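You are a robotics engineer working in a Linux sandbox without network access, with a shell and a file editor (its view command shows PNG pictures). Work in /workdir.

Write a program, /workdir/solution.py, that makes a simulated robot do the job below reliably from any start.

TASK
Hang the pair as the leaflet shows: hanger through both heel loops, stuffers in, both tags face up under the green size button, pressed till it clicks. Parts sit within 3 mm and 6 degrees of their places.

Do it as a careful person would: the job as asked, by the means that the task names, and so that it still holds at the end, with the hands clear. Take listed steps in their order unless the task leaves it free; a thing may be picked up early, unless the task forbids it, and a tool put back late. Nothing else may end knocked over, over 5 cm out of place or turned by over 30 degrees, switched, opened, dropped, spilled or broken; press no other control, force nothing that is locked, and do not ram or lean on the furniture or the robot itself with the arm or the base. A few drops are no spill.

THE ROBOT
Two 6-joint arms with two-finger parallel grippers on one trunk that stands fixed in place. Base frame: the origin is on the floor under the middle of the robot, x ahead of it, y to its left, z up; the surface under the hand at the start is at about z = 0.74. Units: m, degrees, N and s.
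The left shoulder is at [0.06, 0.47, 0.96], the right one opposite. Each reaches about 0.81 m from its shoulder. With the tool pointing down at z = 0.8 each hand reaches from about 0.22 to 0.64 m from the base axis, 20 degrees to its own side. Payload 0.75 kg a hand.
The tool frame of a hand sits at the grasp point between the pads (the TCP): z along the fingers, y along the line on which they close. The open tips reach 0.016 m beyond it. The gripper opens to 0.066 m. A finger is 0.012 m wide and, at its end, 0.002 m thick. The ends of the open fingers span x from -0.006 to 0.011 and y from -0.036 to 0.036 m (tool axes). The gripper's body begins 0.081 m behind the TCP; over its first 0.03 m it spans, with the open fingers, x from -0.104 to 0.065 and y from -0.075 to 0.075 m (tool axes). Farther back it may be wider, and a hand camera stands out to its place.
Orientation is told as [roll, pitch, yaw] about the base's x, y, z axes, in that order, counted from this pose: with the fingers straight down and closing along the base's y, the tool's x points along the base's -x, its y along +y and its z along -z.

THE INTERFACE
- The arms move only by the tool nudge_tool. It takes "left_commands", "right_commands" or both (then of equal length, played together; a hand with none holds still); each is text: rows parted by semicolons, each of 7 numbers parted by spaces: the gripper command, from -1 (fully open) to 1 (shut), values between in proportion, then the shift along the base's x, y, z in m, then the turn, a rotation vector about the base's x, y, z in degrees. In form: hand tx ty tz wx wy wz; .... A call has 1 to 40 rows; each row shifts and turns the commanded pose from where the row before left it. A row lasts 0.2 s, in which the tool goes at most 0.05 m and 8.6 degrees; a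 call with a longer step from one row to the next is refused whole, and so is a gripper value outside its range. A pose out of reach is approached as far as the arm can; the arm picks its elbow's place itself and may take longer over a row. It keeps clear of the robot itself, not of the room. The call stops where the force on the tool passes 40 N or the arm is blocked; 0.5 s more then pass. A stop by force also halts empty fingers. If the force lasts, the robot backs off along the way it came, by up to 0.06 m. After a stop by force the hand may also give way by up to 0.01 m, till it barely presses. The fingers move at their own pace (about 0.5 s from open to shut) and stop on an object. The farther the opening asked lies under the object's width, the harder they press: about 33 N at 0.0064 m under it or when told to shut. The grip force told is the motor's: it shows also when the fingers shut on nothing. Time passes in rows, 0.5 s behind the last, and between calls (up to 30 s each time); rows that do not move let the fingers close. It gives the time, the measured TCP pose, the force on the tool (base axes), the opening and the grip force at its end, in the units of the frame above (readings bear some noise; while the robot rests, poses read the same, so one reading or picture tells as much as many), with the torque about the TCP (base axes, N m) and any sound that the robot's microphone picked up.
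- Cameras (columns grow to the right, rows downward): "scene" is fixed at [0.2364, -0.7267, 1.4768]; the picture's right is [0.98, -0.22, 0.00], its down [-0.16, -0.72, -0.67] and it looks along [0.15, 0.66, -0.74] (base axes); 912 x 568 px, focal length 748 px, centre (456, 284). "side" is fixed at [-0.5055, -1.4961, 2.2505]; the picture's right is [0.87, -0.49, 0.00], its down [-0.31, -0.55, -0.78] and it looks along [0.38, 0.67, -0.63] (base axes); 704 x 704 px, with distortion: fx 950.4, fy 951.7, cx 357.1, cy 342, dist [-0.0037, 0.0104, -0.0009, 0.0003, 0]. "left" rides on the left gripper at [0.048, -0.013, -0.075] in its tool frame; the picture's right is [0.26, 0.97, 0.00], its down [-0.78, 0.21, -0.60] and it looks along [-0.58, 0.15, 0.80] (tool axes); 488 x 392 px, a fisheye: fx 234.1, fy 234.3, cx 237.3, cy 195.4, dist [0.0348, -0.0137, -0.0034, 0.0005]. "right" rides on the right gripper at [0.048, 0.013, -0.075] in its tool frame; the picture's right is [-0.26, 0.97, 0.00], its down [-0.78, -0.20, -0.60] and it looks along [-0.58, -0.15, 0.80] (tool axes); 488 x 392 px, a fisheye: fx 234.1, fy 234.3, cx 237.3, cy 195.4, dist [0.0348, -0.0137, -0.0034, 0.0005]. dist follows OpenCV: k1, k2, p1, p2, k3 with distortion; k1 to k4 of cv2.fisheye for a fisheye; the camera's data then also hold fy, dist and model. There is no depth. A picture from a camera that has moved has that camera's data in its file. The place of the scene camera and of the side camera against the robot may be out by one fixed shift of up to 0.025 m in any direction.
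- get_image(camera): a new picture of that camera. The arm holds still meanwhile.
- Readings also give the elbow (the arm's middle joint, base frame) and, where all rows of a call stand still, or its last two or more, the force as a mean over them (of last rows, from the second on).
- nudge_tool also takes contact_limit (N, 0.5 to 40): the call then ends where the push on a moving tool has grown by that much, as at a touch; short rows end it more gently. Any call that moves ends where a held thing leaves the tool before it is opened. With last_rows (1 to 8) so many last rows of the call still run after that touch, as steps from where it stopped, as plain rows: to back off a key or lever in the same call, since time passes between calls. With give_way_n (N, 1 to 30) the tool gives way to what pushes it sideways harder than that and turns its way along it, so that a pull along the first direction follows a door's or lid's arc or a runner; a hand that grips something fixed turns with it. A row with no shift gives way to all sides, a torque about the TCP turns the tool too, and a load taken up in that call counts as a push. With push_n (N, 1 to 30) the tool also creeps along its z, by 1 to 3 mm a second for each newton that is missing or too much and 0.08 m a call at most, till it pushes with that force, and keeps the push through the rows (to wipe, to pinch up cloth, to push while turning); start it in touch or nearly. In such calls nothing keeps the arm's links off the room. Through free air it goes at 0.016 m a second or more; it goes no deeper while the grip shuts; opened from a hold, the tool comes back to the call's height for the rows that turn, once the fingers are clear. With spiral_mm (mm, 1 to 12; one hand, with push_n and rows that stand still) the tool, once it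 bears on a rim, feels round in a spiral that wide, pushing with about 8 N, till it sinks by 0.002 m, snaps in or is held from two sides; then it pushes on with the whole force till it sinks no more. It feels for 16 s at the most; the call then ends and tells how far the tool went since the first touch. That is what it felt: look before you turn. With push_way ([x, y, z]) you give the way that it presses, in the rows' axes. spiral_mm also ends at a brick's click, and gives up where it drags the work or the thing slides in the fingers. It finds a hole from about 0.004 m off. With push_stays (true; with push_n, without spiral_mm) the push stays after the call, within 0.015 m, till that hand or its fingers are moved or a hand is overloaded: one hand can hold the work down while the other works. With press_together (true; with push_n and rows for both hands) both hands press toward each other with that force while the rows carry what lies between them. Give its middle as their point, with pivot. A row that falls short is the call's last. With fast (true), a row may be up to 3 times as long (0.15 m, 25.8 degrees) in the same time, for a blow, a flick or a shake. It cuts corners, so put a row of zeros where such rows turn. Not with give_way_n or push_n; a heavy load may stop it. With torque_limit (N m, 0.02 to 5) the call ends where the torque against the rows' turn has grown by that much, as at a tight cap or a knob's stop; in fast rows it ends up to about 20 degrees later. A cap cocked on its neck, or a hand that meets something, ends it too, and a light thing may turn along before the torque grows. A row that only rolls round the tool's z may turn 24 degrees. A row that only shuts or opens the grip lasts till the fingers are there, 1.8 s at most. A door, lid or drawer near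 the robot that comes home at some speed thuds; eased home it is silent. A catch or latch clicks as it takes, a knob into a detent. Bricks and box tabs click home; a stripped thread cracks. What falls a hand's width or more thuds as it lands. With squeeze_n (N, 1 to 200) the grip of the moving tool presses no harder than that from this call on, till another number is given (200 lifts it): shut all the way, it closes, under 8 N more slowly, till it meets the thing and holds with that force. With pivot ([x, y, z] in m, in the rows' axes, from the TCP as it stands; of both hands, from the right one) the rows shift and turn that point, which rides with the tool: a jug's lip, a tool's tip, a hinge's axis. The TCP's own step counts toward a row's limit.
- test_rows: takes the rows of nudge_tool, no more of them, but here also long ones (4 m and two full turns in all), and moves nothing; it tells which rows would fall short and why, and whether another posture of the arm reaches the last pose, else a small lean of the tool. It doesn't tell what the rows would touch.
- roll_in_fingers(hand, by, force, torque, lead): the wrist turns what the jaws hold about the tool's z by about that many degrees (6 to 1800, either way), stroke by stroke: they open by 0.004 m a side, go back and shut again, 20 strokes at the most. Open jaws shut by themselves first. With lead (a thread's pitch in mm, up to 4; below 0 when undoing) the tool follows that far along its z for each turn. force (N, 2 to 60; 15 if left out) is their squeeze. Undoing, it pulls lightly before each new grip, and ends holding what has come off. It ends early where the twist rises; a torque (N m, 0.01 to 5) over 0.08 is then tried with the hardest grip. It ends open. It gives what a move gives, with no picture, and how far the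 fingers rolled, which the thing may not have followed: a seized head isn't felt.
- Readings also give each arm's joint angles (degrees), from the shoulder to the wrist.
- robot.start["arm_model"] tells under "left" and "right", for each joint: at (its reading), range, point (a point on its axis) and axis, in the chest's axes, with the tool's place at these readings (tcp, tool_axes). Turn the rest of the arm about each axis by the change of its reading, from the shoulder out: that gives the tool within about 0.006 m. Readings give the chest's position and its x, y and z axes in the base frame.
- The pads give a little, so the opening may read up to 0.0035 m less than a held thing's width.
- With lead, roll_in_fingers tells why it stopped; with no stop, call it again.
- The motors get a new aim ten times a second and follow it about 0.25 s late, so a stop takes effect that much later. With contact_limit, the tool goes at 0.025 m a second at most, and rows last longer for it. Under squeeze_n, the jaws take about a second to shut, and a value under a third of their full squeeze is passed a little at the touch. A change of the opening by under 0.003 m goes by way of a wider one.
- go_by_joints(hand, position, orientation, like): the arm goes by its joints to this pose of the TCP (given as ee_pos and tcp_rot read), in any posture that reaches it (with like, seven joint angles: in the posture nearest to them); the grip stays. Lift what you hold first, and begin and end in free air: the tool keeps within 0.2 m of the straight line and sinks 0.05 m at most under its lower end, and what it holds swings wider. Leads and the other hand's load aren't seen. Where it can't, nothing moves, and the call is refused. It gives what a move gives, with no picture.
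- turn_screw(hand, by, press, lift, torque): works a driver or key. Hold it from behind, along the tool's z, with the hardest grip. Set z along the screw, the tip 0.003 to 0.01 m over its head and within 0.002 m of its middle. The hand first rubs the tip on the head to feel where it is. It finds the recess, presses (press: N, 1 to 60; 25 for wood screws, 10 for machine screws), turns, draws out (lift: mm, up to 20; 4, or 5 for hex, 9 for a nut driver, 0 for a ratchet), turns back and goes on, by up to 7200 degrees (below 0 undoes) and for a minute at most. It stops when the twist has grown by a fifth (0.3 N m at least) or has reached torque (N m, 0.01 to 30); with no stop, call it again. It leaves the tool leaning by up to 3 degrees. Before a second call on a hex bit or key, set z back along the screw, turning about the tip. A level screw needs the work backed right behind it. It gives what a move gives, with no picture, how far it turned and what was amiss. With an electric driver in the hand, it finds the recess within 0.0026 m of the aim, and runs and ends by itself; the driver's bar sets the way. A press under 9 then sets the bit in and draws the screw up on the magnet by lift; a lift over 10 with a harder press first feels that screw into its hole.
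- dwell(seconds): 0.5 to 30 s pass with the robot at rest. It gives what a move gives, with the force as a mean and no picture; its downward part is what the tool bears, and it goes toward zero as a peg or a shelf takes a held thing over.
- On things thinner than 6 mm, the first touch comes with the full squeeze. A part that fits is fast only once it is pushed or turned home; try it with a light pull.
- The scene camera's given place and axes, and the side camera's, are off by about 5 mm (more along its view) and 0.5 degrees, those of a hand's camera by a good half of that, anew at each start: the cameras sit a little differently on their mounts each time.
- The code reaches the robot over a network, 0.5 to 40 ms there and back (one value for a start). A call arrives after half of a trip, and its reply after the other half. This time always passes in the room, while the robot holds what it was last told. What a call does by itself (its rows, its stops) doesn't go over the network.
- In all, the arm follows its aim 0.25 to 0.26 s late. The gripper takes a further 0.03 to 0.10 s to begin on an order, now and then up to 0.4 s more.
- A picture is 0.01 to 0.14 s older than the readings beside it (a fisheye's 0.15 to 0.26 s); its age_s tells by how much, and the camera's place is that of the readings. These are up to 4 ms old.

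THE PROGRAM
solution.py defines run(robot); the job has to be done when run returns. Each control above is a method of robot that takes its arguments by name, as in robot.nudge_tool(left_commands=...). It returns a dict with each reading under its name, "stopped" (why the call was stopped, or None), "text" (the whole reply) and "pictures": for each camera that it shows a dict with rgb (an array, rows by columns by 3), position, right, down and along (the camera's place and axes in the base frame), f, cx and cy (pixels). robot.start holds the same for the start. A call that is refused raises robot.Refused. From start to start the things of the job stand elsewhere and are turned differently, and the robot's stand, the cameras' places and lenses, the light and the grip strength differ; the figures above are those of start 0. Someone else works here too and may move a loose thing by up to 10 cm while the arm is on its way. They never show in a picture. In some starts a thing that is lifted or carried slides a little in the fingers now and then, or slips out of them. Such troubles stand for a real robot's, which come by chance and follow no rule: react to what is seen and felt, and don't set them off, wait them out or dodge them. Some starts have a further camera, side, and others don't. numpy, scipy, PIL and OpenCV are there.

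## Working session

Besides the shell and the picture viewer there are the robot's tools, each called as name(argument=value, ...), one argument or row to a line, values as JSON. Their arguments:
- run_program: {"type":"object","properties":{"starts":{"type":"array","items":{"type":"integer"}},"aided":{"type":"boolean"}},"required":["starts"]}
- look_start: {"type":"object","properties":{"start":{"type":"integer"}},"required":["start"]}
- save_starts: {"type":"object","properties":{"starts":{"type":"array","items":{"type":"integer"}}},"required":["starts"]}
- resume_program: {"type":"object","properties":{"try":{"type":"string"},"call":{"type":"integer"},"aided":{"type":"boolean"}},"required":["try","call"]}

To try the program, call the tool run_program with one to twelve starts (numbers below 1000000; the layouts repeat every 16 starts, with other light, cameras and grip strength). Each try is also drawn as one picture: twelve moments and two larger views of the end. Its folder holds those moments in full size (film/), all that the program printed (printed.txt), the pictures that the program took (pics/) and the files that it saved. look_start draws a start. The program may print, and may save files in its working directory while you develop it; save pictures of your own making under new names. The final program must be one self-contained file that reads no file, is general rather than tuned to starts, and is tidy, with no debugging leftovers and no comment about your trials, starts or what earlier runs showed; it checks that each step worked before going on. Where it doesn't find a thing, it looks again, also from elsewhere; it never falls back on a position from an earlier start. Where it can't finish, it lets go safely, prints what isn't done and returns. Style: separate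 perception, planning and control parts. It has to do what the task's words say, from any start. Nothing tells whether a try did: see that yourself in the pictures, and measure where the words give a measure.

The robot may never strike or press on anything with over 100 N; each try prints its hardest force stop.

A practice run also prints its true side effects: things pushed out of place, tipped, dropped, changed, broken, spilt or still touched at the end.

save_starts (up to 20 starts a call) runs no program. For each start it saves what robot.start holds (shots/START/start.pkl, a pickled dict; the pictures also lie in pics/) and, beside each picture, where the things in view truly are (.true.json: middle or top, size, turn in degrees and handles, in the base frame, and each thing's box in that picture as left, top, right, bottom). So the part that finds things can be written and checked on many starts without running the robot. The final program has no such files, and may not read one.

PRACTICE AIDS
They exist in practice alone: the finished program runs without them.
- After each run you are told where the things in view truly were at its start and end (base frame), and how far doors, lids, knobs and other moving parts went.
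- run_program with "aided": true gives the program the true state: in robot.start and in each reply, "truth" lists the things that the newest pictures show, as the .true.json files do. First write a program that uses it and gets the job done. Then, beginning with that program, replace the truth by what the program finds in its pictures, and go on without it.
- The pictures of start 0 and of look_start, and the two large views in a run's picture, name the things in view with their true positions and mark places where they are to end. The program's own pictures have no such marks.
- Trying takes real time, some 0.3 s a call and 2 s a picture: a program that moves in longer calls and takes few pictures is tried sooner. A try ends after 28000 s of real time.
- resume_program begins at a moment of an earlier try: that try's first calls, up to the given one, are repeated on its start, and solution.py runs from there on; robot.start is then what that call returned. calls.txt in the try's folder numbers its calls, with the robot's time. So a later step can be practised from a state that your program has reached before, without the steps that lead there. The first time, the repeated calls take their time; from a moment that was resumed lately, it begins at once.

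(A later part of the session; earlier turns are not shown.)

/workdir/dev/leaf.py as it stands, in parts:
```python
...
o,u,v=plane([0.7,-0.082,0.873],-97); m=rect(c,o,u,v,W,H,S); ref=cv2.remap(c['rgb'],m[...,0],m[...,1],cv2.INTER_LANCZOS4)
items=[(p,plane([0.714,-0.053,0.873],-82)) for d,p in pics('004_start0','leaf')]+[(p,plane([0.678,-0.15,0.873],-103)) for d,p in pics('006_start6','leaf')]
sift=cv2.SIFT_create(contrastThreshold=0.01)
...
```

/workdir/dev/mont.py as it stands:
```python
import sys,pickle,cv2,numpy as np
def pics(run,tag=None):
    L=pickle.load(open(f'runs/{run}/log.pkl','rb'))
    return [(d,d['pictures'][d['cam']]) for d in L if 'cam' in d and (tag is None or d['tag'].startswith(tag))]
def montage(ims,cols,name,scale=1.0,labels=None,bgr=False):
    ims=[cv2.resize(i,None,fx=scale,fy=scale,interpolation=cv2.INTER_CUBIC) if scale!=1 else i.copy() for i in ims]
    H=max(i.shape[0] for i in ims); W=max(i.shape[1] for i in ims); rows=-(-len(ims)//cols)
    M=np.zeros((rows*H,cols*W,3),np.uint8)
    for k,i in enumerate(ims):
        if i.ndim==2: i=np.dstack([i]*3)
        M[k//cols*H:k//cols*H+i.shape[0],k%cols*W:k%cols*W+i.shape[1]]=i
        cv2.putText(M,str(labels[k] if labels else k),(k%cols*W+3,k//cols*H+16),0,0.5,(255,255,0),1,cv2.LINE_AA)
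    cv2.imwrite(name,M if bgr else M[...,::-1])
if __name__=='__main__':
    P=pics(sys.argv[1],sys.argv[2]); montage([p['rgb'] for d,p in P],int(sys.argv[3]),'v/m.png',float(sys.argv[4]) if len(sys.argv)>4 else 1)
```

View /workdir/v/m.png

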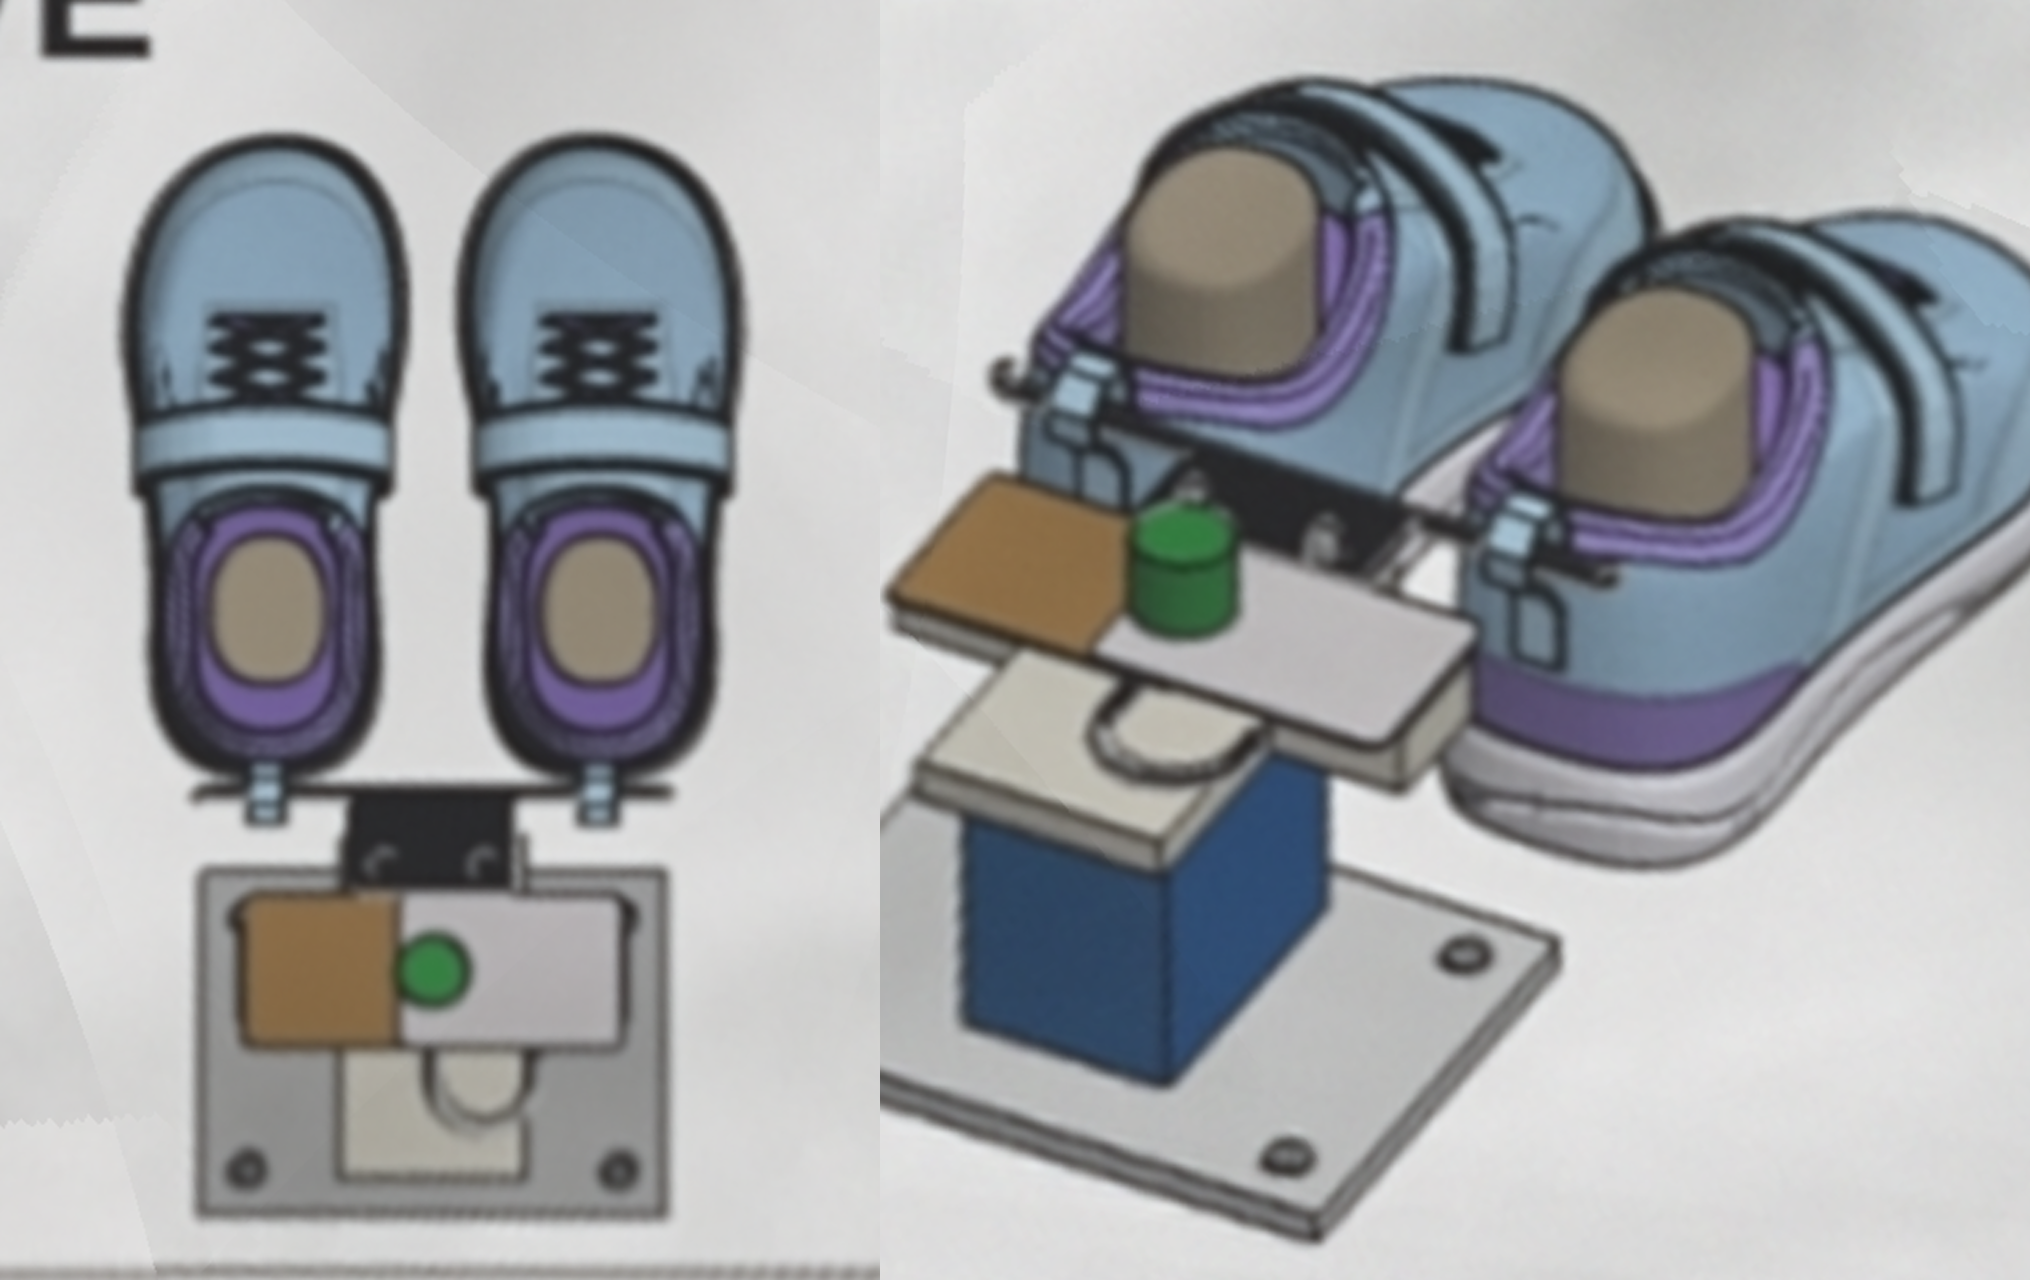

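```bash
mkdir -p /workdir/src; cd /workdir
cat > src/00_head.py <<'EOF'
"""Hang a pair of trainers on a studded hanger, as the leaflet shows.

The file has four parts: models (arm, parts), perception (edge fitting into one Gaussian
estimate of arms, cameras and things), planning (grasps, relays, paths) and control (moves,
visual servoing, the steps of the job).  Lengths are in metres and angles in radians, except
in the shapes of the parts (millimetres) and where a name or comment says degrees.
"""
import os

os.environ.setdefault("OMP_NUM_THREADS", "1")
os.environ.setdefault("OPENBLAS_NUM_THREADS", "1")

import itertools
import math
from dataclasses import dataclass, field

import cv2
import numpy as np
from scipy.spatial.transform import Rotation

MM = 0.001
DEG = math.pi / 180
TABLE_Z = 0.74
HANDS = ("left", "right")
UP = np.array([0.0, 0.0, 1.0])


# ======================================================================================
# Geometry
# ======================================================================================

def rot(vector):
    """Rotation matrix of a rotation vector."""
    return cv2.Rodrigues(np.asarray(vector, float))[0]


def rotvec(matrix):
    return Rotation.from_matrix(matrix).as_rotvec()


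def rot_x(a):
    c, s = math.cos(a), math.sin(a)
    return np.array([[1, 0, 0], [0, c, -s], [0, s, c]])


def rot_y(a):
    c, s = math.cos(a), math.sin(a)
    return np.array([[c, 0, s], [0, 1, 0], [-s, 0, c]])


def rot_z(a):
    c, s = math.cos(a), math.sin(a)
    return np.array([[c, -s, 0], [s, c, 0], [0, 0, 1]])


def frame(position=(0, 0, 0), rotation=None):
    pose = np.eye(4)
    pose[:3, 3] = position
    if rotation is not None:
        pose[:3, :3] = rotation
    return pose


def flat(x, y, z=0.0, yaw=0.0):
    """A level pose."""
    return frame((x, y, z), rot_z(yaw))


def inverse(pose):
    return frame(-pose[:3, :3].T @ pose[:3, 3], pose[:3, :3].T)


def apply(pose, points):
    return np.asarray(points) @ pose[:3, :3].T + pose[:3, 3]


def shifted(pose, shift):
    return frame(pose[:3, 3] + shift, pose[:3, :3])


def raised(pose, height):
    return shifted(pose, UP * height)


def twisted(pose, twist):
    """The pose shifted by twist[:3] and turned about its own origin by twist[3:]."""
    return frame(pose[:3, 3] + twist[:3], rot(twist[3:]) @ pose[:3, :3])


def twist_between(start, end):
    return np.r_[end[:3, 3] - start[:3, 3], rotvec(end[:3, :3] @ start[:3, :3].T)]


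def yaw_of(pose):
    return math.atan2(pose[1, 0], pose[0, 0])


def tilt_of(pose):
    return math.acos(min(1.0, max(-1.0, pose[2, 2])))


def wrap(angle, period=2 * math.pi):
    return (angle + period / 2) % period - period / 2


def unit(vectors):
    return vectors / (np.linalg.norm(vectors, axis=-1, keepdims=True) + 1e-12)


def skew(v):
    return np.array([[0, -v[2], v[1]], [v[2], 0, -v[0]], [-v[1], v[0], 0]])


def lever(offset):
    """Maps a twist about one point to the same motion told about a point `offset` away."""
    matrix = np.eye(6)
    matrix[:3, 3:] = -skew(offset)
    return matrix


def orthonormal(matrix):
    u, _, vt = np.linalg.svd(matrix)
    return u @ vt


EOF
cat > src/20_mesh.py <<'EOF'
# ======================================================================================
# Models: meshes
# ======================================================================================

# Colours of the materials; only the contrasts between them are used.
PALETTE = {
    "table": (72, 122, 98), "white": (232, 230, 222), "metal": (196, 198, 204),
    "blue": (36, 72, 118), "black": (48, 47, 50), "wood": (178, 136, 92),
    "kraft": (226, 188, 122), "print": (112, 92, 78), "cloth": (150, 182, 212),
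    "purple": (128, 98, 176), "lining": (66, 44, 108), "sole": (196, 190, 200),
    "pulp": (150, 140, 126), "green": (36, 108, 56), "yellow": (220, 186, 50),
    "red": (190, 46, 56), "steel": (146, 146, 142), "unknown": (0, 0, 0),
}
MATERIAL = {name: index for index, name in enumerate(PALETTE)}


class Mesh:
    """Triangles with materials, joined from lofts given in millimetres."""

    def __init__(self, lofts):
        starts = np.cumsum([0] + [len(v) for v, _, _ in lofts])
        self.vertices = np.vstack([v for v, _, _ in lofts]) * MM
        self.faces = np.vstack([f + s for (_, f, _), s in zip(lofts, starts)])
        self.materials = np.concatenate([m for _, _, m in lofts])
        a, b, c = self.vertices[self.faces].transpose(1, 0, 2)
        self.normals = unit(np.cross(b - a, c - a))
        self.offsets = np.sum(self.normals * a, axis=1)
        pairs = np.sort(self.faces[:, [0, 1, 1, 2, 2, 0]].reshape(-1, 2), axis=1)
        order = np.lexsort(pairs.T)
        self.edges = pairs[order[::2]]
        self.edge_faces = order.reshape(-1, 2) // 3
        one, other = self.edge_faces.T
        crease = np.sum(self.normals[one] * self.normals[other], axis=1) < 0.5
        self.marked = crease | (self.materials[one] != self.materials[other])
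        self.centre = (self.vertices.min(0) + self.vertices.max(0)) / 2
        self.radius = np.linalg.norm(self.vertices - self.centre, axis=1).max()


def loft(rings, material):
    """Closed surface through rings of points; material is one name, or one for each of
    first cap, bands and last cap (a name, or a list of names round the ring)."""
    rings = np.asarray(rings, float)
    count, size = rings.shape[:2]
    names = [material] * (count + 1) if isinstance(material, str) else material
    codes = [[MATERIAL[m] for m in ([n] * size if isinstance(n, str) else n)] for n in names]
    vertices = np.vstack([rings.reshape(-1, 3), rings[0].mean(0), rings[-1].mean(0)])
    here, ahead = np.arange(size), (np.arange(size) + 1) % size
    faces, materials = [np.c_[np.full(size, count * size), ahead, here]], [codes[0]]
    for k in range(count - 1):
        low, high = k * size, (k + 1) * size
        faces += [np.c_[low + here, low + ahead, high + ahead],
                  np.c_[low + here, high + ahead, high + here]]
        materials += [codes[k + 1]] * 2
    last = (count - 1) * size
    faces = np.vstack(faces + [np.c_[np.full(size, count * size + 1), last + here, last + ahead]])
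    if np.linalg.det(vertices[faces]).sum() < 0:
        faces = faces[:, ::-1]
    return vertices, faces, np.concatenate(materials + [codes[-1]])


def level(outline, z):
    outline = np.asarray(outline, float)
    return np.c_[outline, np.full(len(outline), z)]


def prism(outline, bottom, top, material):
    return loft([level(outline, bottom), level(outline, top)], material)


def box(x0, x1, y0, y1, bottom, top, material):
    return prism([(x0, y0), (x1, y0), (x1, y1), (x0, y1)], bottom, top, material)


def oval(x, y, half_x, half_y=None, power=2.0, size=16):
    angles = (np.arange(size) + 0.5) * 2 * math.pi / size
    round_ = np.c_[np.cos(angles), np.sin(angles)]
    shape = np.sign(round_) * np.abs(round_) ** (2 / power)
    outward = 2 / (1 + math.cos(math.pi / size))
    return shape * (half_x, half_y or half_x) * outward + (x, y)


def turned(x, y, profile, material, size=16):
    """Body of revolution from (radius, height) pairs."""
    return loft([level(oval(x, y, radius, size=size), z) for radius, z in profile], material)


def tube(path, radius, material, across=UP, size=8):
    path = np.asarray(path, float)
    along = unit(np.gradient(path, axis=0))
    side = unit(np.cross(along, across))
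    section = oval(0, 0, radius, size=size)
    rings = (path[:, None] + section[:, :1] * side[:, None]
             + section[:, 1:] * np.cross(along, side)[:, None])
    return loft(rings, material)


def mirrored(half):
    """A whole outline from its half on the side of positive y."""
    return list(half) + [(x, -y) for x, y in reversed(half)]


EOF
cat > src/30_camera.py <<'EOF'
# ======================================================================================
# Perception: pictures and the edges of models in them
# ======================================================================================

def shade_features(rgb):
    """Log brightness (weighted down, as shading changes it) and two log colour ratios."""
    logs = np.log(np.asarray(rgb, np.float32) + 14)
    return logs @ np.float32([[0.13, 0.71, -0.41], [0.19, -0.71, -0.41], [0.07, 0.0, 0.82]])


PALETTE_FEATURES = shade_features(list(PALETTE.values()))


class Picture:
    """An image with its lens model; points are given in the camera's frame."""

    def __init__(self, data):
        self.rgb = np.ascontiguousarray(data["rgb"])
        self.smooth = cv2.GaussianBlur(self.rgb.astype(np.float32), (0, 0), 0.6)
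        self.height, self.width = self.rgb.shape[:2]
        self.focal = np.array([data["f"], data.get("fy", data["f"])])
        self.centre = np.array([data["cx"], data["cy"]])
        self.fisheye = data.get("model") == "fisheye"
        self.dist = np.array(data.get("dist", np.zeros(5)), float)
        axes = np.array([data["right"], data["down"], data["along"]], float).T
        self.told_pose = frame(data["position"], orthonormal(axes))

    def _bend(self, angle):
        k, square = self.dist, angle * angle
        return 1 + square * (k[0] + square * (k[1] + square * (k[2] + square * k[3])))

    def _distort(self, plane):
        (x, y), k = plane.T, self.dist
        square = x * x + y * y
        gain = 1 + square * (k[0] + square * (k[1] + square * k[4]))
        return np.c_[x * gain + 2 * k[2] * x * y + k[3] * (square + 2 * x * x),
                     y * gain + k[2] * (square + 2 * y * y) + 2 * k[3] * x * y]

    def project(self, points):
        if self.fisheye:
            radius = np.hypot(points[:, 0], points[:, 1]) + 1e-12
            angle = np.minimum(np.arctan2(radius, points[:, 2]), 1.5)
            plane = points[:, :2] * (angle * self._bend(angle) / radius)[:, None]
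        else:
            plane = points[:, :2] / np.maximum(points[:, 2:], 1e-3)
            plane = self._distort(np.clip(plane, -1.5, 1.5))
        return plane * self.focal + self.centre

    def rays(self, pixels):
        bent = (np.asarray(pixels, float) - self.centre) / self.focal
        if self.fisheye:
            radius = np.hypot(bent[:, 0], bent[:, 1]) + 1e-12
            angle = radius
            for _ in range(4):
                angle = radius / self._bend(angle)
            return np.c_[bent * (np.sin(angle) / radius)[:, None], np.cos(angle)]
        plane = bent
        for _ in range(3):
            plane = plane + bent - self._distort(plane)
        return unit(np.c_[plane, np.ones(len(plane))])

    def shows(self, pixels, margin=4):
        inside = np.all((pixels > margin) & (pixels < (self.width - margin, self.height - margin)), 1)
        if self.fisheye:
            inside &= np.linalg.norm(pixels - self.centre, axis=1) < 1.03 * self.focal[0] - margin
        return inside

    def colours(self, pixels):
        """Colours at a 2-D array of pixel places."""
        return cv2.remap(self.smooth, np.float32(pixels), None, cv2.INTER_LINEAR,
                         borderMode=cv2.BORDER_REPLICATE)


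def cast(rays, bodies, ground):
    """Depth and material that rays from the camera meet.  Bodies are (mesh, pose) in the
    camera's frame, ground is the pose of the table's plane."""
    slope = rays @ ground[:3, 2]
    depth = np.where(slope < -0.05, (ground[:3, 3] @ ground[:3, 2]) / np.minimum(slope, -0.05), 9.0)
    material = np.where(depth < 9.0, MATERIAL["table"], MATERIAL["unknown"])
    for mesh, pose in bodies:
        centre = apply(pose, mesh.centre)
        near = np.flatnonzero(centre @ centre - np.maximum(rays @ centre, 0) ** 2 < mesh.radius ** 2)
        eye = inverse(pose)[:3, 3]
        heights = mesh.normals @ eye - mesh.offsets
        front = np.flatnonzero(heights > 1e-7)
        if not len(near) or not len(front):
            continue
        corners = (mesh.vertices - eye)[mesh.faces[front]]
        walls = np.float32(unit(np.cross(np.roll(corners, -1, axis=1), corners)).transpose(1, 2, 0))
        for chunk in np.array_split(near, 1 + len(near) * len(front) // 60000):
            local = np.float32(rays[chunk] @ pose[:3, :3])
            inside = np.minimum(np.minimum(local @ walls[0], local @ walls[1]), local @ walls[2])
            ray, face = np.divmod(np.flatnonzero(inside > -1e-7), len(front))
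            face = front[face]
            reach = heights[face] / np.maximum(-np.sum(local[ray] * mesh.normals[face], 1), 1e-9)
            order = np.argsort(-reach)
            ray, face, reach = chunk[ray[order]], face[order], reach[order]
            closer = reach < depth[ray]
            depth[ray[closer]] = reach[closer]
            material[ray[closer]] = mesh.materials[face[closer]]
    return depth, material


class Outline:
    """Points along the edges of one body that should show as a change of material."""

    def __init__(self, picture, body, bodies, ground, spacing=3.0, most=260):
        mesh, pose = body
        front = mesh.normals @ inverse(pose)[:3, 3] > mesh.offsets
        one, other = front[mesh.edge_faces.T]
        edges = mesh.edges[(one != other) | (mesh.marked & one)]
        ends = apply(pose, mesh.vertices)[edges]
        lengths = np.linalg.norm(np.diff(unit(ends), axis=1)[:, 0], axis=1) * picture.focal[0]
        run = np.cumsum(lengths)
        marks = np.arange(0.3, run[-1], max(spacing, run[-1] / (5 * most)))
        index = np.searchsorted(run, marks)
        share = (1 - (run[index] - marks) / lengths[index])[:, None]
        points = ends[index, 0] * (1 - share) + ends[index, 1] * share
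        pixels = picture.project(points)
        keep = np.flatnonzero(picture.shows(pixels))
        along = unit(ends[index, 1] - ends[index, 0])
        normals = unit(picture.project(points + 1e-4 * along) - pixels) @ [[0, 1], [-1, 0]]
        depth, _ = cast(unit(points[keep]), bodies, ground)
        keep = keep[depth > np.linalg.norm(points[keep], axis=1) - 0.7 * MM]
        sides = np.vstack([pixels[keep] - 1.3 * normals[keep], pixels[keep] + 1.3 * normals[keep]])
        pairs = cast(picture.rays(sides), bodies, ground)[1].reshape(2, -1).T
        useful = np.flatnonzero((pairs[:, 0] != pairs[:, 1]) & np.all(pairs != MATERIAL["unknown"], 1))
        if len(useful) > most:
            useful = useful[np.linspace(0, len(useful) - 1, most).astype(int)]
        keep = keep[useful]
        self.picture, self.pairs = picture, pairs[useful]
        self.edges, self.share = edges[index[keep]], share[keep]
        self.points = apply(inverse(pose), points[keep])
        self.pixels, self.normals = pixels[keep], normals[keep]
        self.offsets = self.strengths = None

    def __len__(self):
        return len(self.points)

    def scan(self, reach):
        """Finds, across each edge, how well every place matches the expected contrast."""
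        steps = np.arange(-reach - 2, reach + 3)
        lines = self.pixels[:, None] + steps[:, None] * self.normals[:, None]
        along = 0.8 * (self.normals @ [[0, 1], [-1, 0]])[:, None]
        colours = (self.picture.colours(lines - along) + self.picture.colours(lines + along)) / 2
        features = shade_features(colours)
        change = features[:, 2:] - features[:, :-2]
        expected = PALETTE_FEATURES[self.pairs[:, 1]] - PALETTE_FEATURES[self.pairs[:, 0]]
        size = np.linalg.norm(expected, axis=1)[:, None]
        match = np.maximum(np.sum(change * unit(expected)[:, None], axis=2), 0)
        agreement = match / (np.linalg.norm(change, axis=2) + 1e-6)
        quality = (agreement ** 2 * np.tanh(match / (0.03 + 0.25 * size)))[:, 1:-1]
        slope = np.linalg.norm(colours[:, 2:] - colours[:, :-2], axis=2)
        before, peak, after = slope[:, :-2], slope[:, 1:-1], slope[:, 2:]
        crest = (peak >= before) & (peak > after)
        self.offsets = steps[2:-2] + np.where(
            crest, 0.5 * (after - before) / np.maximum(2 * peak - before - after, 1e-6), 0)
        self.strengths = quality * crest
        return self

    def moved(self, pose):
        """How far each point has gone across its edge with the body at this pose."""
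        return np.sum((self.picture.project(apply(pose, self.points)) - self.pixels) * self.normals, 1)

    def matches(self, pose, width):
        """Misfit in pixels of each point to its likeliest edge, and the weight of that."""
        gaps = self.offsets - self.moved(pose)[:, None]
        weights = self.strengths * np.exp(-0.5 * (gaps / width) ** 2)
        best = np.argmax(weights, axis=1)[:, None]
        return np.take_along_axis(gaps, best, 1)[:, 0], np.take_along_axis(weights, best, 1)[:, 0]

    def gradient(self, pose):
        """Pixels across each edge for a twist of the body about the camera's centre."""
        points = apply(pose, self.points)
        base = self.picture.project(points)
        across = np.array([np.sum((self.picture.project(points + 1e-5 * axis) - base) * self.normals, 1)
                           for axis in np.eye(3)]).T / 1e-5
        return np.c_[across, np.cross(points, across)]

    def shift_scores(self, reach):
        """Summed edge match of the outline for every shift in the picture up to reach."""
        grid = np.arange(-reach, reach + 1, dtype=np.float32)
        u, v = np.meshgrid(grid, grid)
        total = np.zeros_like(u)
        stride = max(1, len(self) // 130)
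        for pixel, normal, pair in zip(self.pixels[::stride], self.normals[::stride], self.pairs[::stride]):
            size = (2 * reach + 1, 2 * reach + 1)
            a, b = (cv2.getRectSubPix(self.picture.features, size, tuple(map(float, pixel + s * normal)))
                    for s in (-1.5, 1.5))
            expected = PALETTE_FEATURES[pair[1]] - PALETTE_FEATURES[pair[0]]
            change = b - a
            match = np.maximum(change @ unit(expected), 0)
            agreement = match * match / (np.einsum("ijk,ijk->ij", change, change) + 1e-9)
            total += agreement * np.tanh(match / (0.04 + 0.3 * np.linalg.norm(expected))) * stride
        return total


EOF
sed -i 's/        self.height, self.width = self.rgb.shape\[:2\]/        self.features = shade_features(self.smooth)\n&/' src/30_camera.py
cat > dev/lib.py <<'EOF'
import sys,glob,os
ROOT='/workdir'
def load(upto='99'):
    g={'__name__':'sol'}
    import types; m=types.ModuleType('sol'); sys.modules['sol']=m
    for f in sorted(glob.glob(ROOT+'/src/*.py')):
        if os.path.basename(f)[:2]<=upto: exec(compile(open(f).read(),f,'exec'),m.__dict__)
    return m
EOF
python3 - <<'EOF'
import sys; sys.path.insert(0,'dev')
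from mont import *
P=pics('005_start0','hanger')
montage([P[0][1]['rgb'][30:210,160:370],P[7][1]['rgb'][10:160,75:385],P[6][1]['rgb'][50:190,145:385],P[3][1]['rgb'][20:160,160:330]],2,'v/m.png',3.3)
EOF
```

```text
(no output)
```

View /workdir/v/m.png

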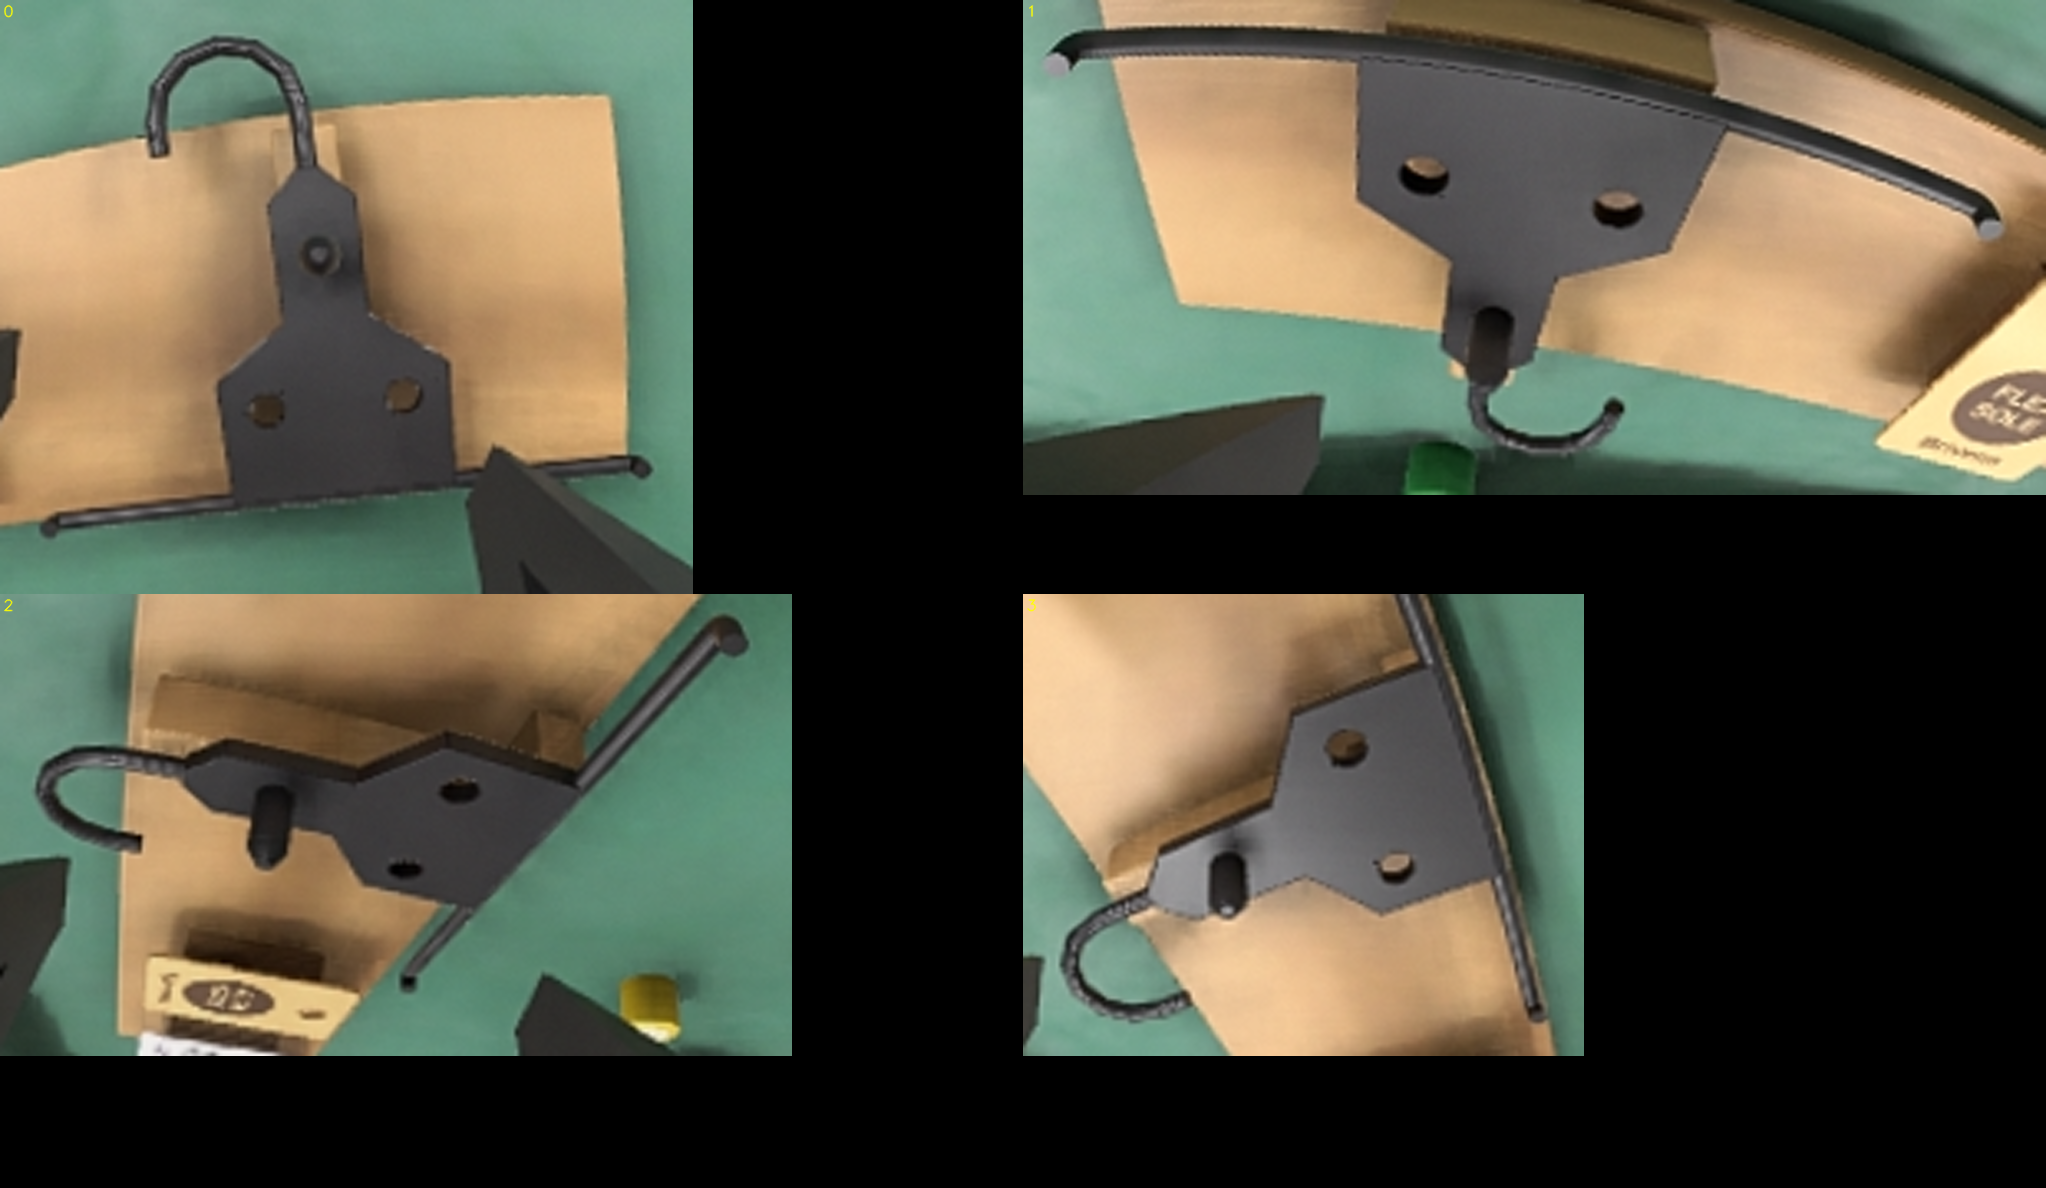

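```bash
cd /workdir; python3 - <<'EOF'
import sys; sys.path.insert(0,'dev')
from mont import *
a=np.mean([p['rgb'] for d,p in pics('004_start0','leaf') if d['cam']=='right']+[p['rgb'] for d,p in pics('005_start0','jig') if d['cam']=='right'],0)
b=np.mean([p['rgb'] for d,p in pics('006_start6','leaf')],0)
out=[]
for im in (a,b):
    im=(255*(im/200).clip(0,1)**0.6).astype(np.uint8)[100:]
    im=cv2.resize(im,None,fx=2,fy=2,interpolation=cv2.INTER_CUBIC)
    for x in range(0,488,50): cv2.line(im,(2*x,0),(2*x,8),(255,0,0)); cv2.putText(im,str(x),(2*x,20),0,.4,(255,0,0))
    for y in range(100,392,50): cv2.line(im,(0,2*y-200),(8,2*y-200),(255,0,0)); cv2.putText(im,str(y),(10,2*y-195),0,.4,(255,0,0))
    out.append(im)
cv2.imwrite('v/m.png',np.hstack(out)[...,::-1])
import pickle
ims=[]
for s,(x,y) in ((5,(215,0)),(2,(190,0)),(3,(400,0)),(7,(430,130)),(10,(500,40))):
    ims.append(pickle.load(open(f'shots/{s}/start.pkl','rb'))['pictures']['scene']['rgb'][y:y+260,max(0,x-20):x+220])
montage([(255*(i/200).clip(0,1)**0.6).astype(np.uint8) for i in ims],5,'v/m2.png',1.6)
EOF
```

```text
(no output)
```

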